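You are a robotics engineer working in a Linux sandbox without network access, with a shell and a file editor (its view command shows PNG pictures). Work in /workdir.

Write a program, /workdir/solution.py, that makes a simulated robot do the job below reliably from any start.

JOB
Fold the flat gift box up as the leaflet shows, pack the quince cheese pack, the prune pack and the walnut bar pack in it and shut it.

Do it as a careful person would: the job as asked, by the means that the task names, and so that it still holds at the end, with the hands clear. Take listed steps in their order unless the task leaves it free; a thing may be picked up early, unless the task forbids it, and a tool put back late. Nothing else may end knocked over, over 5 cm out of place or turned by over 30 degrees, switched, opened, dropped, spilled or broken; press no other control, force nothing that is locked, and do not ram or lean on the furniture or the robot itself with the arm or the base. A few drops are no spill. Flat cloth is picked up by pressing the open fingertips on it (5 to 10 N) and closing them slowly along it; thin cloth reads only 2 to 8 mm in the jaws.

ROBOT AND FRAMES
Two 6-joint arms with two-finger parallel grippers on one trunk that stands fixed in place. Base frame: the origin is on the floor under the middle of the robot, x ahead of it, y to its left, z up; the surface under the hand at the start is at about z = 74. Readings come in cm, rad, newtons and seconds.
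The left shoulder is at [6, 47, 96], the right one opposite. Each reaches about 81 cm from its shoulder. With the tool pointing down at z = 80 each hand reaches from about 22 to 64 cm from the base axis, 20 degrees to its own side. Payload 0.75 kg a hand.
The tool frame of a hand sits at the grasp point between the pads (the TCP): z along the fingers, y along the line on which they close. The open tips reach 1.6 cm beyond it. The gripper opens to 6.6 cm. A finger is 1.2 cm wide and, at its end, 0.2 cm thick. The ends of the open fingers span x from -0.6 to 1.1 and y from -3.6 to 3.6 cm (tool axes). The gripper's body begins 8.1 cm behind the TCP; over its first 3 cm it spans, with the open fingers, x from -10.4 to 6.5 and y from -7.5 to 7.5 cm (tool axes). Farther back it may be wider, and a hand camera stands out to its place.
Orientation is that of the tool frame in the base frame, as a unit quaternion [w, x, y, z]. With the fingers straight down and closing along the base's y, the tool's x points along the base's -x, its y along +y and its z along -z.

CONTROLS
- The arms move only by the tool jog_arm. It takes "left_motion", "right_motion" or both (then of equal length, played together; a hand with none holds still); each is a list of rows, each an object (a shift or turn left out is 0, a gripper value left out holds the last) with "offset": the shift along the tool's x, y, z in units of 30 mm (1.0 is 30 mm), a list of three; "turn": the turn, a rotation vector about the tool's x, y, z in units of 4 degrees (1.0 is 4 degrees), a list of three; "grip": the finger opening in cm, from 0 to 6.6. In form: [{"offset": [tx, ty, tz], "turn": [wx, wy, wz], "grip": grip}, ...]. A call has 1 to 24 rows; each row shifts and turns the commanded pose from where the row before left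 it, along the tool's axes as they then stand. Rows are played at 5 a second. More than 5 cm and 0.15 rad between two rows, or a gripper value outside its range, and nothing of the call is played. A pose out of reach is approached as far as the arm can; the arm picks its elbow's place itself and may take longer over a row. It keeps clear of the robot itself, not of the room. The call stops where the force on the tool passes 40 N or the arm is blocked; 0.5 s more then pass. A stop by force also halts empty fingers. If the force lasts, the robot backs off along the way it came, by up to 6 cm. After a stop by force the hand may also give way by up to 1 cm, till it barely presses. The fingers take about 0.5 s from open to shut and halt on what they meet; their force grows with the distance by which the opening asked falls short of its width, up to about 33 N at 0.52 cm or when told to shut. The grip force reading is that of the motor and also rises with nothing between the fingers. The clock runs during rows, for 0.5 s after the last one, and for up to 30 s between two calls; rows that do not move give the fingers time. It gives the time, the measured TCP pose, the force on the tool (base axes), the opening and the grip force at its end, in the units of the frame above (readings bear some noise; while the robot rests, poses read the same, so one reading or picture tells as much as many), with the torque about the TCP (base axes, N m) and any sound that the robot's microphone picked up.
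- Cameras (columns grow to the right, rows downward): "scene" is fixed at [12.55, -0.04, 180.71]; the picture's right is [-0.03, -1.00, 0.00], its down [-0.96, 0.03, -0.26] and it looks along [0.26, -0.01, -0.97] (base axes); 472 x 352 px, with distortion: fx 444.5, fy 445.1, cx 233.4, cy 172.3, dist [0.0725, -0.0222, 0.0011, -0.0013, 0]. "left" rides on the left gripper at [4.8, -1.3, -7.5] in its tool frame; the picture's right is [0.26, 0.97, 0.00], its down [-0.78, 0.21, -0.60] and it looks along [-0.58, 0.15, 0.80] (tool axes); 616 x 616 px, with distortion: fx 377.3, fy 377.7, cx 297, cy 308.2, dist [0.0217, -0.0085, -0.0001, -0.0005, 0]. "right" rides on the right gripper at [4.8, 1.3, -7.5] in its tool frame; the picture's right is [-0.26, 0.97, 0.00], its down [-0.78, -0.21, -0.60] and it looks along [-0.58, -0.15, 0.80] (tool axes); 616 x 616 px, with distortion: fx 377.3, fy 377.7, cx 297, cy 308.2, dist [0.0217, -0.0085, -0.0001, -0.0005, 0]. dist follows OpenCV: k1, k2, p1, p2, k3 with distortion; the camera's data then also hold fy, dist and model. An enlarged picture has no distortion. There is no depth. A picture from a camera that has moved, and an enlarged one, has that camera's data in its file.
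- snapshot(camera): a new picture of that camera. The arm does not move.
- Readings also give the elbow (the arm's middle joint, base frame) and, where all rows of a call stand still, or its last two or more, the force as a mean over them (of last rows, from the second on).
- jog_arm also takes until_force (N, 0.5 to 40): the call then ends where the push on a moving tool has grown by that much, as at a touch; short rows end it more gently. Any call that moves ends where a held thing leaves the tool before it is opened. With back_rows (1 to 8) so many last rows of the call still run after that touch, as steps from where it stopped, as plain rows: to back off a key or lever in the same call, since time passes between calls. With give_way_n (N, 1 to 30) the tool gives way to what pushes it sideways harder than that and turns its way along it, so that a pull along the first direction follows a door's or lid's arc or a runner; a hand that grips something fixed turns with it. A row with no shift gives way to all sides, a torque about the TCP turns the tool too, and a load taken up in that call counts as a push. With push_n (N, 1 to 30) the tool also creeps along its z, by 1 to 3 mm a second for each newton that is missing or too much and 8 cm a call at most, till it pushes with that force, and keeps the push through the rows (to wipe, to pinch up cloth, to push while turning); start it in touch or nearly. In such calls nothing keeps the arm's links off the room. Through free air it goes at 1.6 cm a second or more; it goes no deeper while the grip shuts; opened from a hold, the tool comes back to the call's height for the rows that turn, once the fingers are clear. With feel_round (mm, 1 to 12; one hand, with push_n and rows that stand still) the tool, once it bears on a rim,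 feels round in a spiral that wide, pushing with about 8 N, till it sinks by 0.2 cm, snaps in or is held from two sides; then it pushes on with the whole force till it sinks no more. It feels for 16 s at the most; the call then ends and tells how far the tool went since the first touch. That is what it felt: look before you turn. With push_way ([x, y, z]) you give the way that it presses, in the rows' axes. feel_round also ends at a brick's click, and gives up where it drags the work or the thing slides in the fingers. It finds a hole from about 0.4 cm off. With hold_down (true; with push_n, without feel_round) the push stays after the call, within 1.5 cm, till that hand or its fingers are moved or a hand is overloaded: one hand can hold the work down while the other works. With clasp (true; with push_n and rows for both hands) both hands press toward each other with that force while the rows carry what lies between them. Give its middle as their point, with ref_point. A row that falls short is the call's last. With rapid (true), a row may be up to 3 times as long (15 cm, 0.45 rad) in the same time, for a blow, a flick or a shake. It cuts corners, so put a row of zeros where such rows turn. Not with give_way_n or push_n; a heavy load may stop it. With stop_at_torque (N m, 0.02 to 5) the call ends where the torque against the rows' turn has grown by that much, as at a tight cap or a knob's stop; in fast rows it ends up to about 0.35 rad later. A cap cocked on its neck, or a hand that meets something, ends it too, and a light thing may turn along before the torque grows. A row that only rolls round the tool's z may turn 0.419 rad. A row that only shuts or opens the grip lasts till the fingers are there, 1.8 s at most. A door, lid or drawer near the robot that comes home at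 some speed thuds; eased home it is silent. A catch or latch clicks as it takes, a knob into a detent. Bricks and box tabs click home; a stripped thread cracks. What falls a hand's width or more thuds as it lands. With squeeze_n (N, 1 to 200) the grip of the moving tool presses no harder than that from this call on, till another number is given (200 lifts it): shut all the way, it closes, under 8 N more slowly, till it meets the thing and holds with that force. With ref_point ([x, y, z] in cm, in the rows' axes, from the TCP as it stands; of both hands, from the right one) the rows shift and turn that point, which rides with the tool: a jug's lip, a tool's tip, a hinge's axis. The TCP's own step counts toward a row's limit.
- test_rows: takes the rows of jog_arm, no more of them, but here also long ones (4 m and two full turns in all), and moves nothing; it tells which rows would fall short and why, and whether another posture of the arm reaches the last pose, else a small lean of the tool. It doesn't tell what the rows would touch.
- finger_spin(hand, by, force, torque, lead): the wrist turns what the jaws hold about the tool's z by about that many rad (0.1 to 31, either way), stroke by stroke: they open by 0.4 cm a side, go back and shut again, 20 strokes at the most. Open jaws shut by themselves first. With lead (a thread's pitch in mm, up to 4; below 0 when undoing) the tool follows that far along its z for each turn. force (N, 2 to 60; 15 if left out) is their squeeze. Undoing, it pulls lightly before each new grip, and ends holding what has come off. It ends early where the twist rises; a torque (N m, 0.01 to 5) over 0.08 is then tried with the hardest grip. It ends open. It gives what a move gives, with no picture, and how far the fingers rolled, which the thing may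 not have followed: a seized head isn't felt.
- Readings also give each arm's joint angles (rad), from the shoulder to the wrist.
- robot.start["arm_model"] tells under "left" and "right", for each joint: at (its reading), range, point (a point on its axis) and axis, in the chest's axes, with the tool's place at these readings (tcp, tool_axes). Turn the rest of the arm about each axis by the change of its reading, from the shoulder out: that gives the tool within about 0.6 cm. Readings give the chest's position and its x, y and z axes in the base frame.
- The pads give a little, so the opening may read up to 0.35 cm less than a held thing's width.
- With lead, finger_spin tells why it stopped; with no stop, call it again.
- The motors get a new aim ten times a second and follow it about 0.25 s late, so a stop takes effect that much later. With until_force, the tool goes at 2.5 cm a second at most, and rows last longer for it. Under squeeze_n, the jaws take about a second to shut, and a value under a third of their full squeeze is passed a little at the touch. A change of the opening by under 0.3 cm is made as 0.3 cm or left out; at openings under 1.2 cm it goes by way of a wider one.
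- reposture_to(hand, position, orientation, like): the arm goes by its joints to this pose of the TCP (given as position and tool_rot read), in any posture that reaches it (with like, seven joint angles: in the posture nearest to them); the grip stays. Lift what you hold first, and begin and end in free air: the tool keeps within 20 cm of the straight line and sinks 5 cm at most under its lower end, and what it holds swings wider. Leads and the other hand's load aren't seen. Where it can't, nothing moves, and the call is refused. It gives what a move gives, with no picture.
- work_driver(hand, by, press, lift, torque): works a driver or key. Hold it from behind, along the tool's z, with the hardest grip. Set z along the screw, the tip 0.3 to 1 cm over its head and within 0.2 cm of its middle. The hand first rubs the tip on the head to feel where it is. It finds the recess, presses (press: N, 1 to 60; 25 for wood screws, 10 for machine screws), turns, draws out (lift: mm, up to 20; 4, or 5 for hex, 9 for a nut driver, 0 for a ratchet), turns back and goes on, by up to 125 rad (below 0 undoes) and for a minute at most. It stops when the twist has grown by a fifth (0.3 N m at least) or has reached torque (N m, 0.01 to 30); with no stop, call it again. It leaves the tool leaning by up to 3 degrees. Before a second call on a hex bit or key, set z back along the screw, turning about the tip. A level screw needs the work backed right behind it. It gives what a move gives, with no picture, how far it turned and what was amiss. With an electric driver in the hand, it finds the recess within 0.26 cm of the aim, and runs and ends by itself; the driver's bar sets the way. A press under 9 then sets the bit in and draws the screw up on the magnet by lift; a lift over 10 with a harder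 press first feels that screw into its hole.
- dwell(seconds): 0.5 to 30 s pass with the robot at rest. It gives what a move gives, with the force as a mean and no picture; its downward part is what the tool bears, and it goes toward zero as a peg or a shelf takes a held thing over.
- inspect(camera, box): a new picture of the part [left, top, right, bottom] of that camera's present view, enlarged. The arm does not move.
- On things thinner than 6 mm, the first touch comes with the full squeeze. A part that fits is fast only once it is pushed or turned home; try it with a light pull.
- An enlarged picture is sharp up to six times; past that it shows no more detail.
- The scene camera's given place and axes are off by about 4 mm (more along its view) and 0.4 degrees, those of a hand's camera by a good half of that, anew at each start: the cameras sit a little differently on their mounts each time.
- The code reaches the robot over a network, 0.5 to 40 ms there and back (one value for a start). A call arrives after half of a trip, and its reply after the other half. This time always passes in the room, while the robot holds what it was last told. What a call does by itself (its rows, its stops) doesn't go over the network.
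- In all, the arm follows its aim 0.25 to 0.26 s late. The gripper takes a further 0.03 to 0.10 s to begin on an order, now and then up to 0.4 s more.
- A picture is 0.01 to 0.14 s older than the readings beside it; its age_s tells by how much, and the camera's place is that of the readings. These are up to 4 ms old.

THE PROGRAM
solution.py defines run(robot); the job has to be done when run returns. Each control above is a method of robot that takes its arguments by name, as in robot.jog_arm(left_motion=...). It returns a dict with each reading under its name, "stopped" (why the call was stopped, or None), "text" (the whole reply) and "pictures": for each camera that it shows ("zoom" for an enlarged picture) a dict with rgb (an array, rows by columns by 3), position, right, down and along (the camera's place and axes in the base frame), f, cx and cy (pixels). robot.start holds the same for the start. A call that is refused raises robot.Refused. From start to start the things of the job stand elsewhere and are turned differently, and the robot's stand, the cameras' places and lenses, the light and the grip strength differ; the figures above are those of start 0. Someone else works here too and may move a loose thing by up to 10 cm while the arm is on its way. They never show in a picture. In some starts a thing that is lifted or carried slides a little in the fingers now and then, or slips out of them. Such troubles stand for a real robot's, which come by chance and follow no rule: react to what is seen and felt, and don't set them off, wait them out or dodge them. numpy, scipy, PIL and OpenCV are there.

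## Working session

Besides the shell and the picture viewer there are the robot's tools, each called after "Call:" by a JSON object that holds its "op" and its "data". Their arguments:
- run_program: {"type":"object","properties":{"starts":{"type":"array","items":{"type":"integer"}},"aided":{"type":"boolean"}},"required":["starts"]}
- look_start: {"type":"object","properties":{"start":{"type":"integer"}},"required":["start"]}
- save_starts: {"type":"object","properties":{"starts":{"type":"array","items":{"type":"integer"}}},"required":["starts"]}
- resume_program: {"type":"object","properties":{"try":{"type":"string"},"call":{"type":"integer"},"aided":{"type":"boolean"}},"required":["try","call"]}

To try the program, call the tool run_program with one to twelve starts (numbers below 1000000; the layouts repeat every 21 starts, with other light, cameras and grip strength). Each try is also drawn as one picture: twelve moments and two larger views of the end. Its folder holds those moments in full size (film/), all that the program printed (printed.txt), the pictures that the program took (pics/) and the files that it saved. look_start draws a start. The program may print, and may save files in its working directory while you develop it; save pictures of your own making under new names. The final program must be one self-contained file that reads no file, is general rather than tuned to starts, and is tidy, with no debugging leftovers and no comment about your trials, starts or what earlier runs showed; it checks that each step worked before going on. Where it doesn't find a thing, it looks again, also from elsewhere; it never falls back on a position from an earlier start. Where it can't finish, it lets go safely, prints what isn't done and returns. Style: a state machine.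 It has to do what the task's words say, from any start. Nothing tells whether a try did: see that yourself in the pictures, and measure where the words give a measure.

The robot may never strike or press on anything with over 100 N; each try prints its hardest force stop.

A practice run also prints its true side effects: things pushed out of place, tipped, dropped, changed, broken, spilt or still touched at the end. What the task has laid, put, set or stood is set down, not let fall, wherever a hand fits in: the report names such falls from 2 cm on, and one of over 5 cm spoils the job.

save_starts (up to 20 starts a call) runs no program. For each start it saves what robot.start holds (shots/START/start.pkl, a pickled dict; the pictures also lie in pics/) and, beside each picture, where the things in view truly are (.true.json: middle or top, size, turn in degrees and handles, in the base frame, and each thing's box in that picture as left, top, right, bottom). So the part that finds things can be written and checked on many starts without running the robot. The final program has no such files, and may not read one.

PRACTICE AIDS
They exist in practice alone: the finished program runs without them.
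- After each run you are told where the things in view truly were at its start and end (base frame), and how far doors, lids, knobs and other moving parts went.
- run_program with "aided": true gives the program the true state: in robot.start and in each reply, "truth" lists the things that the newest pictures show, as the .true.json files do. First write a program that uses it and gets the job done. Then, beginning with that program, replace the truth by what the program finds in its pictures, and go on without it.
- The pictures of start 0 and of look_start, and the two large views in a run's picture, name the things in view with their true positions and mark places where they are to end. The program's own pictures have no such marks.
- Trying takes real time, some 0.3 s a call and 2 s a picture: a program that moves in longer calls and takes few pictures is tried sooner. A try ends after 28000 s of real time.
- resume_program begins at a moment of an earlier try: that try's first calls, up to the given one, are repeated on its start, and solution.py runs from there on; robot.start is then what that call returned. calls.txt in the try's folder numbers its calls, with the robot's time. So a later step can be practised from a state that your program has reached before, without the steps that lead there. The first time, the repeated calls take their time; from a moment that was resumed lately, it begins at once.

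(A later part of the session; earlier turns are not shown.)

Call:
{"op": "run_program", "data": {"starts": [45,53,54,56,57,60,62,63], "aided": true}}

```text
start 45: the program ran to its end; ended at 584 s after 319 calls; force stops 1, the hardest at 40 N; side effects: sweet box left back ear is still touched; picture: runs/060_start45/film.png
truly, at the start (base frame, cm): flat gift box middle [39.6, 4.9, 74.1], turned -27.0 degrees; quince cheese pack middle [40.3, -20.4, 75.1], turned -167.0 degrees; flat gift box inside top [39.7, 5.1, 74.3], turned -27.0 degrees; prune pack middle [28.4, -23.5, 75.1], turned -88.0 degrees; walnut bar pack middle [48.8, -29.6, 75.0], turned -5.0 degrees; flat gift box left side middle [29.6, 10.0, 74.1], turned to 0.0 degrees (shut 90.0, open 0.0); flat gift box front wall middle [34.3, -5.5, 74.1], turned to -0.0 degrees (shut 90.0, open 0.0); flat gift box left front ear middle [24.3, -0.5, 74.1], turned to -0.0 degrees (shut 90.0, open 0.0); flat gift box wall top middle [33.0, -8.1, 74.1], turned to -0.0 degrees (shut 90.0, open 0.0); flat gift box back wall middle [44.9, 15.4, 74.1], turned to -0.0 degrees (shut 90.0, open 0.0); flat gift box right side middle [49.6, -0.2, 74.1], turned to 0.0 degrees (shut 90.0, open 0.0); flat gift box left back ear middle [34.9, 20.4, 74.1], turned to 0.0 degrees (shut 90.0, open 0.0); flat gift box inner wall middle [31.7, -10.7, 74.1], turned to 0.0 degrees (shut 90.0, open 0.0); flat gift box right front ear middle [44.3, -10.6, 74.1], turned to -0.0 degrees (shut 90.0, open 0.0); flat gift box right back ear middle [54.8, 10.3, 74.1], turned to 0.0 degrees (shut 90.0, open 0.0); flat gift box lid middle [49.9, 25.4, 74.1], turned to 0.0 degrees (shut 90.0, open 0.0)
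truly, at the end (base frame, cm): flat gift box middle [31.4, 8.7, 74.2], turned 28.0 degrees; quince cheese pack middle [39.2, -26.1, 75.1], turned 180.0 degrees; flat gift box inside top [31.3, 8.9, 74.3], turned 28.0 degrees; prune pack middle [28.9, -28.1, 75.1], turned -87.0 degrees; walnut bar pack middle [48.8, -29.6, 75.0], turned -5.0 degrees; flat gift box left front ear middle [27.8, -6.1, 76.6], turned to -28.2 degrees (shut 90.0, open 0.0); flat gift box front wall middle [36.9, -1.6, 74.2], turned to 0.6 degrees (shut 90.0, open 0.0); flat gift box right front ear middle [46.1, 3.2, 75.9], turned to 0.9 degrees (shut 90.0, open 0.0); flat gift box wall top middle [38.2, -4.2, 74.2], turned to 0.2 degrees (shut 90.0, open 0.0); flat gift box right side middle [40.7, 13.6, 75.9], turned to 43.5 degrees (shut 90.0, open 0.0); flat gift box left side middle [23.6, 4.6, 76.7], turned to 87.9 degrees (shut 90.0, open 0.0); flat gift box inner wall middle [39.5, -6.7, 74.2], turned to -0.2 degrees (shut 90.0, open 0.0); flat gift box right back ear middle [35.2, 24.0, 75.9], turned to 0.1 degrees (shut 90.0, open 0.0); flat gift box left back ear middle [18.6, 15.1, 76.7], turned to 8.5 degrees (shut 90.0, open 0.0); flat gift box back wall middle [25.9, 19.1, 74.2], turned to -0.2 degrees (shut 90.0, open 0.0); box leaflet middle [71.6, 8.2, 87.3], turned -103.0 degrees
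truly, parts that move: flat gift box left side turns from 90 (shut) to 0 (open) degrees: 0 at the start, 0 to 153.7 on the way, 87.9 at the end; flat gift box front wall turns from 90 (shut) to 0 (open) degrees: -0 at the start, -0.1 to 0.8 on the way, 0.6 at the end; flat gift box left front ear turns from 90 (shut) to 0 (open) degrees: -0 at the start, -55 to 0.1 on the way, -28.2 at the end; flat gift box wall top turns from 90 (shut) to 0 (open) degrees: -0 at the start, -0 to 0.5 on the way, 0.2 at the end; flat gift box back wall turns from 90 (shut) to 0 (open) degrees: -0 at the start, -1.2 to 0.1 on the way, -0.2 at the end; flat gift box right side turns from 90 (shut) to 0 (open) degrees: 0 at the start, 0 to 88.5 on the way, 43.5 at the end; flat gift box left back ear turns from 90 (shut) to 0 (open) degrees: 0 at the start, -55 to 22.8 on the way, 8.5 at the end; flat gift box inner wall turns from 90 (shut) to 0 (open) degrees: 0 at the start, -0.2 to 0.1 on the way, -0.2 at the end
Not done: the step "sides" and all after it, since the fingertip has slipped off the edge.

start 53: the program ran to its end; ended at 375 s after 197 calls; force stops 0; side effects: none; picture: runs/060_start53/film.png
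truly, at the start (base frame, cm): flat gift box middle [35.4, 10.3, 74.1], turned -28.0 degrees; quince cheese pack middle [26.6, -18.5, 75.1], turned -26.0 degrees; flat gift box inside top [35.5, 10.4, 74.3], turned -28.0 degrees; prune pack middle [56.6, -30.6, 75.1], turned 46.0 degrees; walnut bar pack middle [43.4, -16.1, 75.0], turned 82.0 degrees; flat gift box right front ear middle [39.8, -5.3, 74.1], turned to -0.0 degrees (shut 90.0, open 0.0); flat gift box left side middle [25.5, 15.6, 74.1], turned to -0.0 degrees (shut 90.0, open 0.0); flat gift box left front ear middle [20.0, 5.2, 74.1], turned to -0.0 degrees (shut 90.0, open 0.0); flat gift box front wall middle [29.9, -0.1, 74.1], turned to -0.0 degrees (shut 90.0, open 0.0); flat gift box wall top middle [28.6, -2.6, 74.1], turned to -0.0 degrees (shut 90.0, open 0.0); flat gift box inner wall middle [27.2, -5.1, 74.1], turned to 0.0 degrees (shut 90.0, open 0.0); flat gift box right side middle [45.3, 5.0, 74.1], turned to 0.0 degrees (shut 90.0, open 0.0); flat gift box left back ear middle [31.0, 25.9, 74.1], turned to 0.0 degrees (shut 90.0, open 0.0); flat gift box back wall middle [40.9, 20.6, 74.1], turned to -0.0 degrees (shut 90.0, open 0.0); flat gift box right back ear middle [50.8, 15.3, 74.1], turned to 0.0 degrees (shut 90.0, open 0.0); flat gift box lid middle [46.2, 30.5, 74.1], turned to 0.0 degrees (shut 90.0, open 0.0)
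truly, at the end (base frame, cm): flat gift box middle [42.9, 4.6, 74.2], turned -10.0 degrees; quince cheese pack middle [28.4, -29.2, 75.1], turned -26.0 degrees; flat gift box inside top [42.9, 4.8, 74.3], turned -10.0 degrees; prune pack middle [56.6, -30.6, 75.1], turned 46.0 degrees; walnut bar pack middle [42.6, -29.3, 75.0], turned 83.0 degrees; flat gift box left lid wing middle [36.8, 29.3, 74.2], turned to 0.1 degrees (shut 90.0, open 0.0); flat gift box lid flap middle [48.6, 37.8, 74.2], turned to 0.3 degrees (shut 90.0, open 0.0); flat gift box left back ear middle [35.0, 17.5, 76.7], turned to -27.4 degrees (shut 90.0, open 0.0); flat gift box lid middle [46.8, 27.2, 74.1], turned to 0.0 degrees (shut 90.0, open 0.0); flat gift box back wall middle [44.9, 16.2, 74.1], turned to -0.0 degrees (shut 90.0, open 0.0); flat gift box inner wall middle [39.9, -12.6, 74.2], turned to -0.0 degrees (shut 90.0, open 0.0); flat gift box right lid wing middle [56.9, 25.8, 74.2], turned to 0.3 degrees (shut 90.0, open 0.0); flat gift box wall top middle [40.4, -9.8, 74.2], turned to -0.1 degrees (shut 90.0, open 0.0); flat gift box left side middle [34.4, 6.1, 76.7], turned to 90.7 degrees (shut 90.0, open 0.0); flat gift box left front ear middle [31.1, -5.0, 76.7], turned to -27.4 degrees (shut 90.0, open 0.0); flat gift box right back ear middle [54.2, 14.4, 76.7], turned to -13.1 degrees (shut 90.0, open 0.0)
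truly, parts that move: flat gift box right front ear turns from 90 (shut) to 0 (open) degrees: -0 at the start, -29.2 to -0 on the way, -13.1 at the end; flat gift box left side turns from 90 (shut) to 0 (open) degrees: -0 at the start, -0 to 153.1 on the way, 90.7 at the end; flat gift box left front ear turns from 90 (shut) to 0 (open) degrees: -0 at the start, -53 to 0.1 on the way, -27.4 at the end; flat gift box front wall turns from 90 (shut) to 0 (open) degrees: -0 at the start, -0 to 0.7 on the way, 0.3 at the end; flat gift box wall top turns from 90 (shut) to 0 (open) degrees: -0 at the start, -0.3 to 0.3 on the way, -0.1 at the end; flat gift box inner wall turns from 90 (shut) to 0 (open) degrees: 0 at the start, -0.1 to 0.4 on the way, -0 at the end; flat gift box right side turns from 90 (shut) to 0 (open) degrees: 0 at the start, 0 to 147.2 on the way, 86.7 at the end; flat gift box left back ear turns from 90 (shut) to 0 (open) degrees: 0 at the start, -52.9 to 0.1 on the way, -27.4 at the end
The box is folded, packed and shut.

start 54: the program ran to its end; ended at 375 s after 193 calls; force stops 0; side effects: none; picture: runs/060_start54/film.png
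truly, at the start (base frame, cm): flat gift box middle [44.8, 9.1, 74.1], turned 17.0 degrees; quince cheese pack middle [26.4, -35.2, 75.1], turned -54.0 degrees; flat gift box inside top [44.7, 9.2, 74.3], turned 17.0 degrees; prune pack middle [46.2, -30.2, 75.1], turned -14.0 degrees; walnut bar pack middle [25.2, -8.9, 75.0], turned -92.0 degrees; flat gift box left side middle [34.0, 5.8, 74.1], turned to 0.0 degrees (shut 90.0, open 0.0); flat gift box left back ear middle [30.6, 16.9, 74.1], turned to 0.0 degrees (shut 90.0, open 0.0); flat gift box left front ear middle [37.5, -5.5, 74.1], turned to -0.0 degrees (shut 90.0, open 0.0); flat gift box back wall middle [41.3, 20.3, 74.1], turned to -0.0 degrees (shut 90.0, open 0.0); flat gift box front wall middle [48.2, -2.2, 74.1], turned to -0.0 degrees (shut 90.0, open 0.0); flat gift box wall top middle [49.1, -4.9, 74.1], turned to -0.0 degrees (shut 90.0, open 0.0); flat gift box inner wall middle [49.9, -7.6, 74.1], turned to 0.0 degrees (shut 90.0, open 0.0); flat gift box right side middle [55.5, 12.4, 74.1], turned to 0.0 degrees (shut 90.0, open 0.0); flat gift box left lid wing middle [28.2, 28.3, 74.1], turned to 0.0 degrees (shut 90.0, open 0.0); flat gift box right back ear middle [52.0, 23.5, 74.1], turned to 0.0 degrees (shut 90.0, open 0.0); flat gift box lid middle [38.0, 31.0, 74.1], turned to 0.0 degrees (shut 90.0, open 0.0)
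truly, at the end (base frame, cm): flat gift box middle [33.5, 8.2, 74.1], turned 4.0 degrees; quince cheese pack middle [26.4, -35.2, 75.1], turned -54.0 degrees; flat gift box inside top [33.5, 8.4, 74.3], turned 4.0 degrees; prune pack middle [46.2, -30.2, 75.1], turned -14.0 degrees; walnut bar pack middle [31.4, -27.3, 75.0], turned 180.0 degrees; flat gift box lid flap middle [31.2, 41.8, 74.2], turned to 0.3 degrees (shut 90.0, open 0.0); flat gift box lid middle [31.9, 31.1, 74.1], turned to -0.0 degrees (shut 90.0, open 0.0); flat gift box left lid wing middle [21.7, 30.7, 74.2], turned to 0.3 degrees (shut 90.0, open 0.0); flat gift box right lid wing middle [42.1, 32.1, 74.2], turned to 0.3 degrees (shut 90.0, open 0.0); flat gift box left back ear middle [23.4, 19.2, 76.7], turned to -8.9 degrees (shut 90.0, open 0.0); flat gift box right back ear middle [42.0, 20.4, 76.7], turned to -11.1 degrees (shut 90.0, open 0.0); flat gift box back wall middle [32.7, 19.9, 74.1], turned to 0.0 degrees (shut 90.0, open 0.0); flat gift box left side middle [24.7, 7.6, 76.7], turned to 85.8 degrees (shut 90.0, open 0.0); flat gift box inner wall middle [34.7, -9.2, 74.2], turned to 0.1 degrees (shut 90.0, open 0.0); flat gift box right side middle [42.3, 8.8, 76.7], turned to 86.3 degrees (shut 90.0, open 0.0); flat gift box wall top middle [34.5, -6.4, 74.2], turned to -0.1 degrees (shut 90.0, open 0.0)
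truly, parts that move: flat gift box left side turns from 90 (shut) to 0 (open) degrees: 0 at the start, 0 to 146 on the way, 85.8 at the end; flat gift box left back ear turns from 90 (shut) to 0 (open) degrees: 0 at the start, -22.8 to 0 on the way, -8.9 at the end; flat gift box left front ear turns from 90 (shut) to 0 (open) degrees: -0 at the start, -22.4 to 0.1 on the way, -8.6 at the end; flat gift box back wall turns from 90 (shut) to 0 (open) degrees: -0 at the start, -0.4 to -0 on the way, 0 at the end; flat gift box front wall turns from 90 (shut) to 0 (open) degrees: -0 at the start, -0.1 to 0.2 on the way, 0 at the end; flat gift box wall top turns from 90 (shut) to 0 (open) degrees: -0 at the start, -0.1 to 0.5 on the way, -0.1 at the end; flat gift box inner wall turns from 90 (shut) to 0 (open) degrees: 0 at the start, -0.1 to 0.2 on the way, 0.1 at the end; flat gift box right side turns from 90 (shut) to 0 (open) degrees: 0 at the start, 0 to 146 on the way, 86.3 at the end
The box is folded, packed and shut.

start 56: the program ran to its end; ended at 352 s after 180 calls; force stops 0; side effects: none; picture: runs/060_start56/film.png
truly, at the start (base frame, cm): flat gift box middle [39.3, 8.3, 74.1], turned 17.0 degrees; quince cheese pack middle [27.4, -14.0, 75.1], turned -124.0 degrees; flat gift box inside top [39.2, 8.5, 74.3], turned 17.0 degrees; prune pack middle [29.5, -43.2, 75.1], turned 66.0 degrees; walnut bar pack middle [36.3, -29.9, 75.0], turned 30.0 degrees; flat gift box left side middle [28.5, 5.1, 74.1], turned to 0.0 degrees (shut 90.0, open 0.0); flat gift box left front ear middle [31.9, -6.2, 74.1], turned to -0.0 degrees (shut 90.0, open 0.0); flat gift box left back ear middle [25.2, 16.3, 74.1], turned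 to 0.0 degrees (shut 90.0, open 0.0); flat gift box front wall middle [42.6, -2.9, 74.1], turned to -0.0 degrees (shut 90.0, open 0.0); flat gift box wall top middle [43.5, -5.7, 74.1], turned to -0.0 degrees (shut 90.0, open 0.0); flat gift box back wall middle [35.9, 19.5, 74.1], turned to -0.0 degrees (shut 90.0, open 0.0); flat gift box inner wall middle [44.3, -8.4, 74.1], turned to 0.0 degrees (shut 90.0, open 0.0); flat gift box right side middle [50.0, 11.5, 74.1], turned to 0.0 degrees (shut 90.0, open 0.0); flat gift box right front ear middle [53.4, 0.3, 74.1], turned to -0.0 degrees (shut 90.0, open 0.0); flat gift box left lid wing middle [22.8, 27.7, 74.1], turned to 0.0 degrees (shut 90.0, open 0.0); flat gift box right back ear middle [46.6, 22.7, 74.1], turned to 0.0 degrees (shut 90.0, open 0.0)
truly, at the end (base frame, cm): flat gift box middle [32.1, 8.4, 74.1], turned 6.0 degrees; quince cheese pack middle [46.7, -29.3, 75.1], turned -124.0 degrees; flat gift box inside top [32.1, 8.6, 74.3], turned 6.0 degrees; prune pack middle [29.5, -43.2, 75.1], turned 66.0 degrees; walnut bar pack middle [36.3, -29.9, 75.0], turned 30.0 degrees; flat gift box lid flap middle [28.7, 41.9, 74.2], turned to 0.1 degrees (shut 90.0, open 0.0); flat gift box lid middle [29.8, 31.2, 74.1], turned to -0.0 degrees (shut 90.0, open 0.0); flat gift box right lid wing middle [39.9, 32.6, 74.2], turned to 0.2 degrees (shut 90.0, open 0.0); flat gift box left lid wing middle [19.6, 30.5, 74.2], turned to 0.2 degrees (shut 90.0, open 0.0); flat gift box right back ear middle [40.3, 21.0, 76.7], turned to -11.3 degrees (shut 90.0, open 0.0); flat gift box left back ear middle [21.6, 19.0, 76.7], turned to -12.6 degrees (shut 90.0, open 0.0); flat gift box back wall middle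 [30.9, 20.1, 74.2], turned to 0.0 degrees (shut 90.0, open 0.0); flat gift box right side middle [40.9, 9.3, 76.7], turned to 86.4 degrees (shut 90.0, open 0.0); flat gift box left side middle [23.4, 7.5, 76.7], turned to 86.4 degrees (shut 90.0, open 0.0)
truly, parts that move: flat gift box left side turns from 90 (shut) to 0 (open) degrees: 0 at the start, 0 to 146.7 on the way, 86.4 at the end; flat gift box left front ear turns from 90 (shut) to 0 (open) degrees: -0 at the start, -27.9 to 0.1 on the way, -12.6 at the end; flat gift box left back ear turns from 90 (shut) to 0 (open) degrees: 0 at the start, -27.9 to 0 on the way, -12.6 at the end; flat gift box front wall turns from 90 (shut) to 0 (open) degrees: -0 at the start, -0.1 to 0.2 on the way, 0 at the end; flat gift box wall top turns from 90 (shut) to 0 (open) degrees: -0 at the start, -0.2 to 0.5 on the way, -0.2 at the end; flat gift box back wall turns from 90 (shut) to 0 (open) degrees: -0 at the start, -0.3 to -0 on the way, 0 at the end; flat gift box inner wall turns from 90 (shut) to 0 (open) degrees: 0 at the start, -0.1 to 0.3 on the way, 0.2 at the end; flat gift box right side turns from 90 (shut) to 0 (open) degrees: 0 at the start, 0 to 146 on the way, 86.4 at the end
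The box is folded, packed and shut.

start 57: the program ran to its end; ended at 321 s after 164 calls; force stops 0; side effects: none; picture: runs/060_start57/film.png
truly, at the start (base frame, cm): flat gift box middle [43.8, 8.1, 74.1], turned 11.0 degrees; quince cheese pack middle [25.9, -15.4, 75.1], turned -45.0 degrees; flat gift box inside top [43.7, 8.2, 74.3], turned 11.0 degrees; prune pack middle [28.5, -35.7, 75.1], turned 92.0 degrees; walnut bar pack middle [56.9, -24.0, 75.0], turned 30.0 degrees; flat gift box left side middle [32.7, 6.0, 74.1], turned to 0.0 degrees (shut 90.0, open 0.0); flat gift box left back ear middle [30.6, 17.4, 74.1], turned to 0.0 degrees (shut 90.0, open 0.0); flat gift box left front ear middle [35.0, -5.6, 74.1], turned to -0.0 degrees (shut 90.0, open 0.0); flat gift box back wall middle [41.6, 19.6, 74.1], turned to -0.0 degrees (shut 90.0, open 0.0); flat gift box front wall middle [46.0, -3.5, 74.1], turned to -0.0 degrees (shut 90.0, open 0.0); flat gift box left lid wing middle [29.4, 29.0, 74.1], turned to 0.0 degrees (shut 90.0, open 0.0); flat gift box wall top middle [46.5, -6.3, 74.1], turned to -0.0 degrees (shut 90.0, open 0.0); flat gift box inner wall middle [47.0, -9.1, 74.1], turned to 0.0 degrees (shut 90.0, open 0.0); flat gift box lid middle [39.5, 30.6, 74.1], turned to 0.0 degrees (shut 90.0, open 0.0); flat gift box right side middle [54.8, 10.1, 74.1], turned to 0.0 degrees (shut 90.0, open 0.0); flat gift box right back ear middle [52.6, 21.6, 74.1], turned to 0.0 degrees (shut 90.0, open 0.0)
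truly, at the end (base frame, cm): flat gift box middle [32.1, 8.5, 74.2], turned 3.0 degrees; quince cheese pack middle [34.4, -27.3, 75.1], turned 0.0 degrees; flat gift box inside top [32.1, 8.6, 74.3], turned 3.0 degrees; prune pack middle [28.5, -35.7, 75.1], turned 92.0 degrees; walnut bar pack middle [53.5, -29.3, 75.0], turned 30.0 degrees; flat gift box lid flap middle [30.2, 42.1, 74.2], turned to 0.1 degrees (shut 90.0, open 0.0); flat gift box lid middle [30.8, 31.3, 74.1], turned to 0.0 degrees (shut 90.0, open 0.0); flat gift box left lid wing middle [20.6, 31.1, 74.2], turned to 0.2 degrees (shut 90.0, open 0.0); flat gift box right lid wing middle [41.0, 32.3, 74.2], turned to 0.2 degrees (shut 90.0, open 0.0); flat gift box left back ear middle [22.1, 19.5, 76.7], turned to -12.1 degrees (shut 90.0, open 0.0); flat gift box right back ear middle [40.8, 20.6, 76.7], turned to -11.3 degrees (shut 90.0, open 0.0); flat gift box back wall middle [31.5, 20.2, 74.2], turned to -0.0 degrees (shut 90.0, open 0.0); flat gift box left side middle [23.4, 7.9, 76.7], turned to 87.2 degrees (shut 90.0, open 0.0); flat gift box right side middle [40.9, 9.0, 76.7], turned to 86.3 degrees (shut 90.0, open 0.0)
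truly, parts that move: flat gift box left side turns from 90 (shut) to 0 (open) degrees: 0 at the start, 0 to 148.2 on the way, 87.2 at the end; flat gift box left back ear turns from 90 (shut) to 0 (open) degrees: 0 at the start, -27.8 to 0 on the way, -12.1 at the end; flat gift box left front ear turns from 90 (shut) to 0 (open) degrees: -0 at the start, -27.8 to 0.1 on the way, -12 at the end; flat gift box back wall turns from 90 (shut) to 0 (open) degrees: -0 at the start, -0.3 to -0 on the way, -0 at the end; flat gift box front wall turns from 90 (shut) to 0 (open) degrees: -0 at the start, -0.1 to 0.2 on the way, 0 at the end; flat gift box left lid wing turns from 90 (shut) to 0 (open) degrees: 0 at the start, 0 to 0.2 on the way, 0.2 at the end; flat gift box wall top turns from 90 (shut) to 0 (open) degrees: -0 at the start, -0.2 to 0.5 on the way, -0.2 at the end; flat gift box inner wall turns from 90 (shut) to 0 (open) degrees: 0 at the start, -0.4 to 0.2 on the way, 0.2 at the end
The box is folded, packed and shut.

start 60: the program ran to its end; ended at 291 s after 149 calls; force stops 0; side effects: none; picture: runs/060_start60/film.png
truly, at the start (base frame, cm): flat gift box middle [36.9, 8.2, 74.1], turned 2.0 degrees; quince cheese pack middle [35.8, -31.6, 75.1], turned -73.0 degrees; flat gift box inside top [36.9, 8.4, 74.3], turned 2.0 degrees; prune pack middle [28.4, -18.6, 75.1], turned -156.0 degrees; walnut bar pack middle [44.8, -29.8, 75.0], turned -92.0 degrees; flat gift box front wall middle [37.3, -3.5, 74.1], turned to -0.0 degrees (shut 90.0, open 0.0); flat gift box wall top middle [37.4, -6.4, 74.1], turned to -0.0 degrees (shut 90.0, open 0.0); flat gift box left side middle [25.7, 7.8, 74.1], turned to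 0.0 degrees (shut 90.0, open 0.0); flat gift box left front ear middle [26.1, -3.9, 74.1], turned to -0.0 degrees (shut 90.0, open 0.0); flat gift box inner wall middle [37.5, -9.2, 74.1], turned to 0.0 degrees (shut 90.0, open 0.0); flat gift box right side middle [48.1, 8.6, 74.1], turned to 0.0 degrees (shut 90.0, open 0.0); flat gift box right front ear middle [48.5, -3.2, 74.1], turned to -0.0 degrees (shut 90.0, open 0.0); flat gift box back wall middle [36.5, 19.9, 74.1], turned to -0.0 degrees (shut 90.0, open 0.0); flat gift box left back ear middle [25.3, 19.5, 74.1], turned to 0.0 degrees (shut 90.0, open 0.0); flat gift box right back ear middle [47.7, 20.2, 74.1], turned to 0.0 degrees (shut 90.0, open 0.0); flat gift box lid middle [36.1, 31.1, 74.1], turned to 0.0 degrees (shut 90.0, open 0.0)
truly, at the end (base frame, cm): flat gift box middle [32.2, 8.9, 74.2], turned 3.0 degrees; quince cheese pack middle [35.8, -31.6, 75.1], turned -73.0 degrees; flat gift box inside top [32.2, 9.0, 74.3], turned 3.0 degrees; prune pack middle [29.0, -40.7, 75.1], turned -157.0 degrees; walnut bar pack middle [44.8, -29.8, 75.0], turned -92.0 degrees; flat gift box lid flap middle [30.5, 42.5, 74.2], turned to 0.3 degrees (shut 90.0, open 0.0); flat gift box lid middle [31.0, 31.8, 74.1], turned to 0.0 degrees (shut 90.0, open 0.0); flat gift box left lid wing middle [20.8, 31.6, 74.2], turned to 0.2 degrees (shut 90.0, open 0.0); flat gift box right lid wing middle [41.2, 32.6, 74.2], turned to 0.2 degrees (shut 90.0, open 0.0); flat gift box left back ear middle [22.1, 19.9, 76.7], turned to -15.0 degrees (shut 90.0, open 0.0); flat gift box right back ear middle [41.0, 20.9, 76.7], turned to -12.6 degrees (shut 90.0, open 0.0); flat gift box back wall middle [31.6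, 20.6, 74.1], turned to -0.0 degrees (shut 90.0, open 0.0); flat gift box left side middle [23.4, 8.4, 76.7], turned to 87.3 degrees (shut 90.0, open 0.0); flat gift box right side middle [41.0, 9.3, 76.7], turned to 87.0 degrees (shut 90.0, open 0.0); flat gift box inner wall middle [33.1, -8.6, 74.2], turned to 0.1 degrees (shut 90.0, open 0.0); flat gift box wall top middle [32.9, -5.7, 74.2], turned to -0.2 degrees (shut 90.0, open 0.0)
truly, parts that move: flat gift box front wall turns from 90 (shut) to 0 (open) degrees: -0 at the start, -0 to 0.3 on the way, 0 at the end; flat gift box wall top turns from 90 (shut) to 0 (open) degrees: -0 at the start, -0.2 to 0.2 on the way, -0.2 at the end; flat gift box left side turns from 90 (shut) to 0 (open) degrees: 0 at the start, 0 to 148.9 on the way, 87.3 at the end; flat gift box left front ear turns from 90 (shut) to 0 (open) degrees: -0 at the start, -34 to 0.1 on the way, -15.1 at the end; flat gift box inner wall turns from 90 (shut) to 0 (open) degrees: 0 at the start, -0.1 to 0.2 on the way, 0.1 at the end; flat gift box right side turns from 90 (shut) to 0 (open) degrees: 0 at the start, 0 to 146.9 on the way, 87 at the end; flat gift box right front ear turns from 90 (shut) to 0 (open) degrees: -0 at the start, -28 to 0.6 on the way, -12.6 at the end; flat gift box back wall turns from 90 (shut) to 0 (open) degrees: -0 at the start, -0.5 to -0 on the way, -0 at the end
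The box is folded, packed and shut.

start 62: the program ran to its end; ended at 312 s after 148 calls; force stops 0; side effects: none; picture: runs/060_start62/film.png
truly, at the start (base frame, cm): flat gift box middle [40.3, 4.9, 74.1], turned -25.0 degrees; quince cheese pack middle [48.0, -30.5, 75.1], turned 119.0 degrees; flat gift box inside top [40.4, 5.1, 74.3], turned -25.0 degrees; prune pack middle [27.6, -31.6, 75.1], turned -82.0 degrees; walnut bar pack middle [38.8, -40.8, 75.0], turned 23.0 degrees; flat gift box front wall middle [35.4, -5.7, 74.1], turned to -0.0 degrees (shut 90.0, open 0.0); flat gift box left side middle [30.1, 9.6, 74.1], turned to 0.0 degrees (shut 90.0, open 0.0); flat gift box left front ear middle [25.2, -1.1, 74.1], turned to -0.0 degrees (shut 90.0, open 0.0); flat gift box wall top middle [34.2, -8.3, 74.1], turned to -0.0 degrees (shut 90.0, open 0.0); flat gift box inner wall middle [33.0, -10.9, 74.1], turned to 0.0 degrees (shut 90.0, open 0.0); flat gift box right side middle [50.5, 0.3, 74.1], turned to 0.0 degrees (shut 90.0, open 0.0); flat gift box back wall middle [45.2, 15.6, 74.1], turned to -0.0 degrees (shut 90.0, open 0.0); flat gift box right front ear middle [45.6, -10.4, 74.1], turned to -0.0 degrees (shut 90.0, open 0.0); flat gift box left back ear middle [35.0, 20.2, 74.1], turned to 0.0 degrees (shut 90.0, open 0.0); flat gift box right back ear middle [55.4, 10.9, 74.1], turned to 0.0 degrees (shut 90.0, open 0.0); flat gift box lid middle [49.9, 25.8, 74.1], turned to 0.0 degrees (shut 90.0, open 0.0)
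truly, at the end (base frame, cm): flat gift box middle [33.5, 10.6, 74.1], turned -2.0 degrees; quince cheese pack middle [48.0, -30.5, 75.1], turned 119.0 degrees; flat gift box inside top [33.5, 10.7, 74.3], turned -2.0 degrees; prune pack middle [27.6, -31.6, 75.1], turned -82.0 degrees; walnut bar pack middle [38.8, -40.8, 75.0], turned 23.0 degrees; flat gift box lid flap middle [34.6, 44.2, 74.2], turned to 0.4 degrees (shut 90.0, open 0.0); flat gift box left lid wing middle [24.1, 34.1, 74.2], turned to 0.2 degrees (shut 90.0, open 0.0); flat gift box lid middle [34.2, 33.5, 74.1], turned to -0.0 degrees (shut 90.0, open 0.0); flat gift box left back ear middle [24.1, 22.3, 76.7], turned to -21.6 degrees (shut 90.0, open 0.0); flat gift box right lid wing middle [44.4, 33.5, 74.2], turned to 0.1 degrees (shut 90.0, open 0.0); flat gift box back wall middle [33.9, 22.3, 74.1], turned to 0.0 degrees (shut 90.0, open 0.0); flat gift box right back ear middle [43.3, 21.9, 76.7], turned to -11.9 degrees (shut 90.0, open 0.0); flat gift box left side middle [24.8, 10.8, 76.7], turned to 87.5 degrees (shut 90.0, open 0.0); flat gift box right side middle [42.3, 10.3, 76.7], turned to 86.6 degrees (shut 90.0, open 0.0)
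truly, parts that move: flat gift box front wall turns from 90 (shut) to 0 (open) degrees: -0 at the start, -0 to 0.5 on the way, 0.1 at the end; flat gift box left side turns from 90 (shut) to 0 (open) degrees: 0 at the start, 0 to 150.7 on the way, 87.5 at the end; flat gift box left front ear turns from 90 (shut) to 0 (open) degrees: -0 at the start, -44.4 to -0 on the way, -21.6 at the end; flat gift box wall top turns from 90 (shut) to 0 (open) degrees: -0 at the start, -0.3 to -0 on the way, -0.2 at the end; flat gift box inner wall turns from 90 (shut) to 0 (open) degrees: 0 at the start, 0 to 0.4 on the way, 0.2 at the end; flat gift box right side turns from 90 (shut) to 0 (open) degrees: 0 at the start, 0 to 146.3 on the way, 86.6 at the end; flat gift box back wall turns from 90 (shut) to 0 (open) degrees: -0 at the start, -0.1 to 0.2 on the way, 0 at the end; flat gift box right front ear turns from 90 (shut) to 0 (open) degrees: -0 at the start, -27.9 to 0.3 on the way, -11.9 at the end
The box is folded, packed and shut.

start 63: the program ran to its end; ended at 307 s after 159 calls; force stops 0; side effects: none; picture: runs/060_start63/film.png
truly, at the start (base frame, cm): flat gift box middle [38.2, 10.6, 74.1], turned 9.0 degrees; quince cheese pack middle [41.9, -20.7, 75.1], turned -172.0 degrees; flat gift box inside top [38.2, 10.8, 74.3], turned 9.0 degrees; prune pack middle [57.0, -29.3, 75.1], turned -85.0 degrees; walnut bar pack middle [33.6, -25.4, 75.0], turned -78.0 degrees; flat gift box left side middle [27.2, 8.9, 74.1], turned to 0.0 degrees (shut 90.0, open 0.0); flat gift box left front ear middle [29.0, -2.8, 74.1], turned to -0.0 degrees (shut 90.0, open 0.0); flat gift box front wall middle [40.1, -1.0, 74.1],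 turned to -0.0 degrees (shut 90.0, open 0.0); flat gift box inner wall middle [41.0, -6.6, 74.1], turned to 0.0 degrees (shut 90.0, open 0.0); flat gift box left back ear middle [25.4, 20.4, 74.1], turned to 0.0 degrees (shut 90.0, open 0.0); flat gift box wall top middle [40.5, -3.8, 74.1], turned to -0.0 degrees (shut 90.0, open 0.0); flat gift box back wall middle [36.4, 22.2, 74.1], turned to -0.0 degrees (shut 90.0, open 0.0); flat gift box right side middle [49.3, 12.4, 74.1], turned to 0.0 degrees (shut 90.0, open 0.0); flat gift box right front ear middle [51.1, 0.7, 74.1], turned to -0.0 degrees (shut 90.0, open 0.0); flat gift box right back ear middle [47.5, 23.9, 74.1], turned to 0.0 degrees (shut 90.0, open 0.0); flat gift box left lid wing middle [24.5, 32.0, 74.1], turned to 0.0 degrees (shut 90.0, open 0.0)
truly, at the end (base frame, cm): flat gift box middle [33.4, 8.7, 74.2], turned 6.0 degrees; quince cheese pack middle [42.5, -27.9, 75.1], turned -172.0 degrees; flat gift box inside top [33.4, 8.9, 74.3], turned 6.0 degrees; prune pack middle [57.0, -29.3, 75.1], turned -85.0 degrees; walnut bar pack middle [33.4, -29.0, 75.0], turned -78.0 degrees; flat gift box lid flap middle [30.0, 42.2, 74.2], turned to 0.2 degrees (shut 90.0, open 0.0); flat gift box lid middle [31.1, 31.5, 74.1], turned to 0.0 degrees (shut 90.0, open 0.0); flat gift box right lid wing middle [41.2, 32.9, 74.2], turned to 0.2 degrees (shut 90.0, open 0.0); flat gift box left lid wing middle [20.9, 30.9, 74.2], turned to 0.1 degrees (shut 90.0, open 0.0); flat gift box left back ear middle [23.1, 19.4, 76.7], turned to -7.6 degrees (shut 90.0, open 0.0); flat gift box right back ear middle [41.6, 21.2, 76.7], turned to -11.2 degrees (shut 90.0, open 0.0); flat gift box back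 wall middle [32.3, 20.4, 74.2], turned to -0.0 degrees (shut 90.0, open 0.0); flat gift box right side middle [42.2, 9.6, 76.7], turned to 86.3 degrees (shut 90.0, open 0.0); flat gift box left side middle [24.6, 7.8, 76.7], turned to 85.5 degrees (shut 90.0, open 0.0); flat gift box inner wall middle [35.2, -8.6, 74.2], turned to 0.1 degrees (shut 90.0, open 0.0); flat gift box wall top middle [34.9, -5.8, 74.2], turned to -0.1 degrees (shut 90.0, open 0.0)
truly, parts that move: flat gift box left side turns from 90 (shut) to 0 (open) degrees: 0 at the start, 0 to 145.1 on the way, 85.5 at the end; flat gift box left front ear turns from 90 (shut) to 0 (open) degrees: -0 at the start, -20.2 to 0.3 on the way, -7.3 at the end; flat gift box front wall turns from 90 (shut) to 0 (open) degrees: -0 at the start, -0.1 to 0.4 on the way, 0 at the end; flat gift box inner wall turns from 90 (shut) to 0 (open) degrees: 0 at the start, -0.2 to 0.3 on the way, 0.1 at the end; flat gift box left back ear turns from 90 (shut) to 0 (open) degrees: 0 at the start, -20.5 to 0 on the way, -7.6 at the end; flat gift box wall top turns from 90 (shut) to 0 (open) degrees: -0 at the start, -0.1 to 0.6 on the way, -0.1 at the end; flat gift box back wall turns from 90 (shut) to 0 (open) degrees: -0 at the start, -0.5 to -0 on the way, -0 at the end; flat gift box right side turns from 90 (shut) to 0 (open) degrees: 0 at the start, 0 to 146 on the way, 86.3 at the end
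The box is folded, packed and shut.
```

```bash
cd /workdir/dev && ./prs 060 | sort && ./s 060 | head -120
```

```text
far SLIP 45 (-3,10,-1) at -0.0,-0.5,-0.3 dn -0.1 14 in -0.1,0.2,0.4 F10,12,-1 r -0.0,0.1,0.2 F-9,-12,29 up -2.4,-0.7,-1.4 -> None [-0.5,0.2,-0.9]
far SLIP 45 (-6,10,-1) at -0.3,-0.3,-1.9 dn -0.1 15 in -4.3,-1.5,0.3 F8,1,-2 r 1.1,0.0,0.4 F-4,-3,18 up -2.2,0.1,-2.1 -> None [0.4,0.0,1.8]
far SLIP 45 (-6,10,-1) at -0.6,-0.2,-1.9 dn -0.0 12 in -3.9,-2.0,0.1 F22,-10,-1 r -0.1,0.1,0.1 F-13,-8,26 up -2.1,0.3,-3.1 -> None [0.1,-0.2,-0.1]
far SLIP 45 (-6,10,-1) at -0.6,-0.7,-1.9 dn -0.1 15 in -3.8,-1.5,0.1 F17,-4,-2 r 0.1,0.3,0.2 F-8,-9,26 up -1.7,0.7,-2.9 -> None [0.2,0.2,-0.3]
far SLIP 45 (-6,10,-1) at 0.1,-0.2,0.2 dn -0.1 14 in -4.7,-1.4,0.2 F3,8,0 r 0.1,-0.1,0.3 F-13,-15,28 up -1.9,0.4,-2.2 -> None 
far SLIP 45 (-6,4,-1) at -0.4,-0.4,-1.4 dn -0.1 14 in -4.2,-1.5,0.1 F12,0,-3 r 0.2,0.1,0.2 F-13,-14,27 up -1.8,0.4,-2.5 -> None [0.5,0.1,0.6]
far SLIP 62 (6,10,-1) at 0.1,-0.6,-0.3 dn -0.2 12 in -1.0,-0.4,0.1 F15,0,-2 r -1.1,0.3,0.2 F-10,-10,27 up -3.5,-1.7,-1.7 -> None [0.0,0.1,-0.1]
far STOP 45 (-3,10,-1) at -0.0,-0.5,0.2 dn -0.1 15 in None up None -> None [0.0,0.3,-0.1]
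far ok 53 (6,10,-1) at 0.2,-0.1,0.6 dn -0.1 13 in -0.4,-0.1,0.1 F22,-1,-3 r -0.6,0.0,0.2 F-9,-5,28 up -0.5,-0.0,0.1 -> None [0.1,0.0,0.3]
far ok 54 (-3,10,-1) at -0.0,0.1,0.1 dn -0.1 12 in -0.1,0.0,0.2 F30,-7,-5 r -0.0,-0.0,0.1 F-13,-14,31 up -0.2,0.2,0.1 -> None [0.1,0.0,0.4]
far ok 56 (-3,10,-1) at -0.0,0.1,0.5 dn -0.1 12 in -0.2,0.1,0.2 F21,-1,-3 r -0.3,0.1,0.2 F-10,-10,27 up -0.3,0.3,0.1 -> None [0.1,0.0,0.4]
far ok 57 (-3,10,-1) at 0.3,-0.2,0.6 dn -0.0 13 in -0.2,0.2,0.3 F11,10,-1 r 0.2,0.1,0.2 F-8,-10,29 up -0.1,0.4,-0.1 -> None [0.1,-0.1,0.2]
far ok 60 (-3,10,-1) at 0.5,-0.4,0.3 dn -0.0 13 in -0.3,0.3,0.1 F23,0,-4 r -0.1,0.2,0.1 F-7,-9,28 up -0.4,0.3,0.1 -> None [0.3,0.3,-0.1]
far ok 62 (-3,10,-1) at 0.0,-0.7,-0.7 dn -0.1 12 in -0.1,0.1,0.5 F13,8,0 r -0.3,0.1,0.2 F-9,-15,34 up -0.3,0.1,0.2 -> None [0.2,0.3,0.8]
far ok 63 (-3,10,-1) at -0.5,-0.5,-0.4 dn -0.0 13 in -0.1,0.1,0.0 F29,-7,-4 r 0.0,0.0,0.1 F-9,-12,30 up -0.0,0.2,-0.0 -> None [0.1,0.2,0.3]
near SLIP 53 (-6,0,1) at 0.1,-0.1,0.1 dn 0.1 16 in 0.2,-0.0,0.0 F-17,12,4 r 0.1,-0.0,0.2 F4,-3,28 up 2.3,1.4,-0.3 -> None [0.1,0.3,0.5]
near SLIP 53 (-6,4,1) at 0.0,-0.1,0.6 dn 0.1 15 in 0.2,0.2,0.0 F-18,17,9 r 0.1,-0.1,0.2 F6,-1,22 up 1.9,1.6,-0.4 -> None [0.3,0.2,-0.4]
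near SLIP 54 (-6,10,-1) at -0.0,0.2,0.1 dn 0.1 19 in 0.2,0.2,0.0 F-15,2,4 r -0.1,-0.2,0.1 F9,2,24 up 2.5,1.6,-0.5 -> None [-0.1,0.0,0.1]
near SLIP 54 (-6,10,-1) at -0.0,0.3,0.1 dn 0.1 14 in 0.4,0.1,0.1 F-14,2,4 r 0.1,-0.4,0.1 F7,-1,22 up 2.4,1.8,-0.7 -> None [0.0,-0.1,0.2]
near SLIP 54 (-6,10,-1) at 0.0,0.2,-0.1 dn 0.1 15 in 0.1,0.3,0.0 F-18,10,9 r -0.2,-0.2,0.1 F5,-1,23 up 2.4,1.8,-0.7 -> None [-0.1,0.0,0.4]
near SLIP 56 (-6,10,-1) at -0.1,0.3,0.4 dn 0.1 15 in 0.1,0.2,0.0 F-18,12,7 r -0.0,-0.2,0.1 F-3,-3,23 up 3.0,1.7,-0.9 -> None [0.0,0.0,0.4]
near SLIP 57 (-6,10,-1) at 0.1,0.1,-0.1 dn 0.1 17 in 0.1,0.2,0.0 F-17,6,7 r -0.3,-0.0,0.1 F-3,-4,23 up 2.6,1.7,-0.8 -> None [0.0,0.0,0.6]
near SLIP 60 (-6,10,-1) at 0.4,-0.2,-0.2 dn 0.1 15 in 0.2,0.2,-0.0 F-17,11,6 r -0.1,-0.0,0.0 F10,4,23 up 2.4,1.8,-1.0 -> None [-0.1,0.1,-0.2]
near SLIP 63 (-6,10,-1) at -0.8,0.1,-0.4 dn 0.1 16 in 0.2,0.2,0.0 F-18,7,6 r -0.3,-0.1,0.0 F4,-2,25 up 3.1,1.7,-1.1 -> None [0.1,-0.4,0.2]
near ok 45 (0,0,1) at 0.0,-0.4,-0.0 dn 0.0 22 in 0.3,0.0,0.1 F-16,16,5 r -0.3,-0.1,0.3 F2,-3,24 up 0.2,0.1,-0.1 -> None [-0.1,0.3,-0.8]
near ok 53 (6,10,1) at 0.1,0.0,0.2 dn 0.0 20 in 0.1,0.1,0.0 F-22,13,6 r -0.2,-0.1,0.2 F-1,-7,28 up 0.1,0.2,-0.4 -> None [0.0,0.2,-0.4]
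near ok 54 (-6,10,-1) at -0.1,0.2,-0.6 dn 0.1 16 in 0.3,0.1,0.0 F-21,12,6 r -0.2,0.0,0.1 F8,2,21 up -0.4,0.4,-0.9 -> None [-0.2,0.0,0.9]
near ok 56 (-6,10,-1) at -0.1,0.3,0.7 dn 0.1 20 in 0.2,0.4,0.0 F-20,12,8 r -0.2,-0.1,0.1 F-4,-2,25 up -0.6,0.4,-1.0 -> None [-0.1,0.0,0.1]
near ok 57 (-6,10,-1) at 0.1,0.0,0.4 dn 0.1 16 in 0.1,0.0,0.0 F-19,6,7 r -0.1,-0.1,0.1 F3,0,22 up -0.1,0.4,-0.7 -> None [-0.1,0.1,0.5]
near ok 60 (-6,10,-1) at 0.4,-0.2,-0.3 dn 0.2 16 in 0.2,0.2,-0.0 F-18,7,4 r -0.1,-0.1,0.1 F-3,-5,25 up -0.8,0.3,-1.2 -> None [-0.2,0.1,0.5]
near ok 62 (-3,4,1) at 0.0,-0.6,-0.5 dn -0.1 15 in 0.3,-0.1,0.0 F-19,18,6 r -0.1,0.1,0.2 F0,-6,23 up 0.4,0.1,-0.3 -> None [-0.1,0.1,0.5]
near ok 62 (-3,4,1) at 0.0,-0.7,0.3 dn -0.1 13 in 0.2,-0.2,0.0 F-17,14,10 r 0.0,0.0,0.3 F-1,-8,24 up 1.4,0.7,0.4 -> None [-0.2,0.1,-1.1]
near ok 63 (-6,10,-1) at -0.7,-0.2,-0.3 dn 0.1 17 in 0.3,0.2,-0.0 F-15,2,7 r -0.2,-0.1,-0.0 F8,3,25 up -0.1,0.5,-0.8 -> None [-0.1,0.0,-0.3]
060_start45 orient0 calibrate4 clear22 sides54 (near_fe -12/-28) (near_be -12/-28) > 
  !! sides 109 stopped in row 2 (right hand): the force on the tool passed its limit at 40 N (the readings are from after the s
     (far 12/1) > 
  !! sides 148 the fingertip has slipped off the edge
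     (far 3/43) (far 21/43) > 
  !! sides 173 the fingertip has slipped off the edge
     (near_be -12/-22) > 
  !! sides 198 the fingertip has slipped off the edge
     (far 15/43) (near_be -12/2) > 
  !! sides 233 the fingertip has slipped off the edge
     (far 9/43) (near_be -11/12) > 
  !! sides 283 the fingertip has slipped off the edge
     (far 27/43) (near_be -11/9) > (near_be -11/3) 
  !! sides 316 the fingertip has slipped off the edge
     
  END back=0 front=1 near_be=8 near_fe=-28 near=88 far_fe=1 far=44 real=1126
060_start53 orient0 calibrate4 clear22 sides53 > > 
  !! sides 143 the fingertip has slipped off the edge
     > 
  !! sides 164 the fingertip has slipped off the edge
     > (near_fe -12/-27) (near_be -12/-27) ears197 
  END near_be=-27 near_fe=-27 near=91 far_be=-13 far_fe?=-13 far?=87 real=693
060_start54 orient0 calibrate4 clear23 sides44 > 
  !! sides 74 the fingertip has slipped off the edge
     
  !! sides 95 the fingertip has slipped off the edge
     
  !! sides 116 the fingertip has slipped off the edge
     > ears193 
  END near_be=-9 near_fe?=-9 near=86 far_be=-11 far_fe?=-11 far=86 real=677
060_start56 orient0 calibrate4 clear23 sides49 > 
  !! sides 99 the fingertip has slipped off the edge
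     > ears180 
  END near_be=-13 near_fe?=-13 near=86 far_be=-11 far_fe?=-11 far=86 real=640
060_start57 orient0 calibrate4 clear23 sides55 > 
  !! sides 86 the fingertip has slipped off the edge
     > ears164 
  END near_be=-12 near_fe?=-12 near=87 far_be=-11 far_fe?=-11 far=86 real=583
060_start60 orient0 calibrate4 clear22 sides43 > 
  !! sides 73 the fingertip has slipped off the edge
     > ears149 
  END near_be=-15 near_fe?=-15 near=87 far_be=-13 far_fe?=-13 far=87 real=564
060_start62 orient0 calibrate4 clear22 sides28 (near 23/3) (near_fe -10/0) (near_be -10/0) 
  !! sides 53 the fold "near" has sprung back
     > 
  !! sides 111 the fingertip has slipped off the edge
     > ears148 
  END near_be=-22 near_fe?=-22 near=88 far_be=-12 far_fe?=-12 far=87 real=594
060_start63 orient0 calibrate4 clear22 sides54 > 
  !! sides 84 the fingertip has slipped off the edge
     > ears159 
  END near_be=-8 near_fe?=-7 near=86 far_be=-11 far_fe?=-11 far=86 real=575
```

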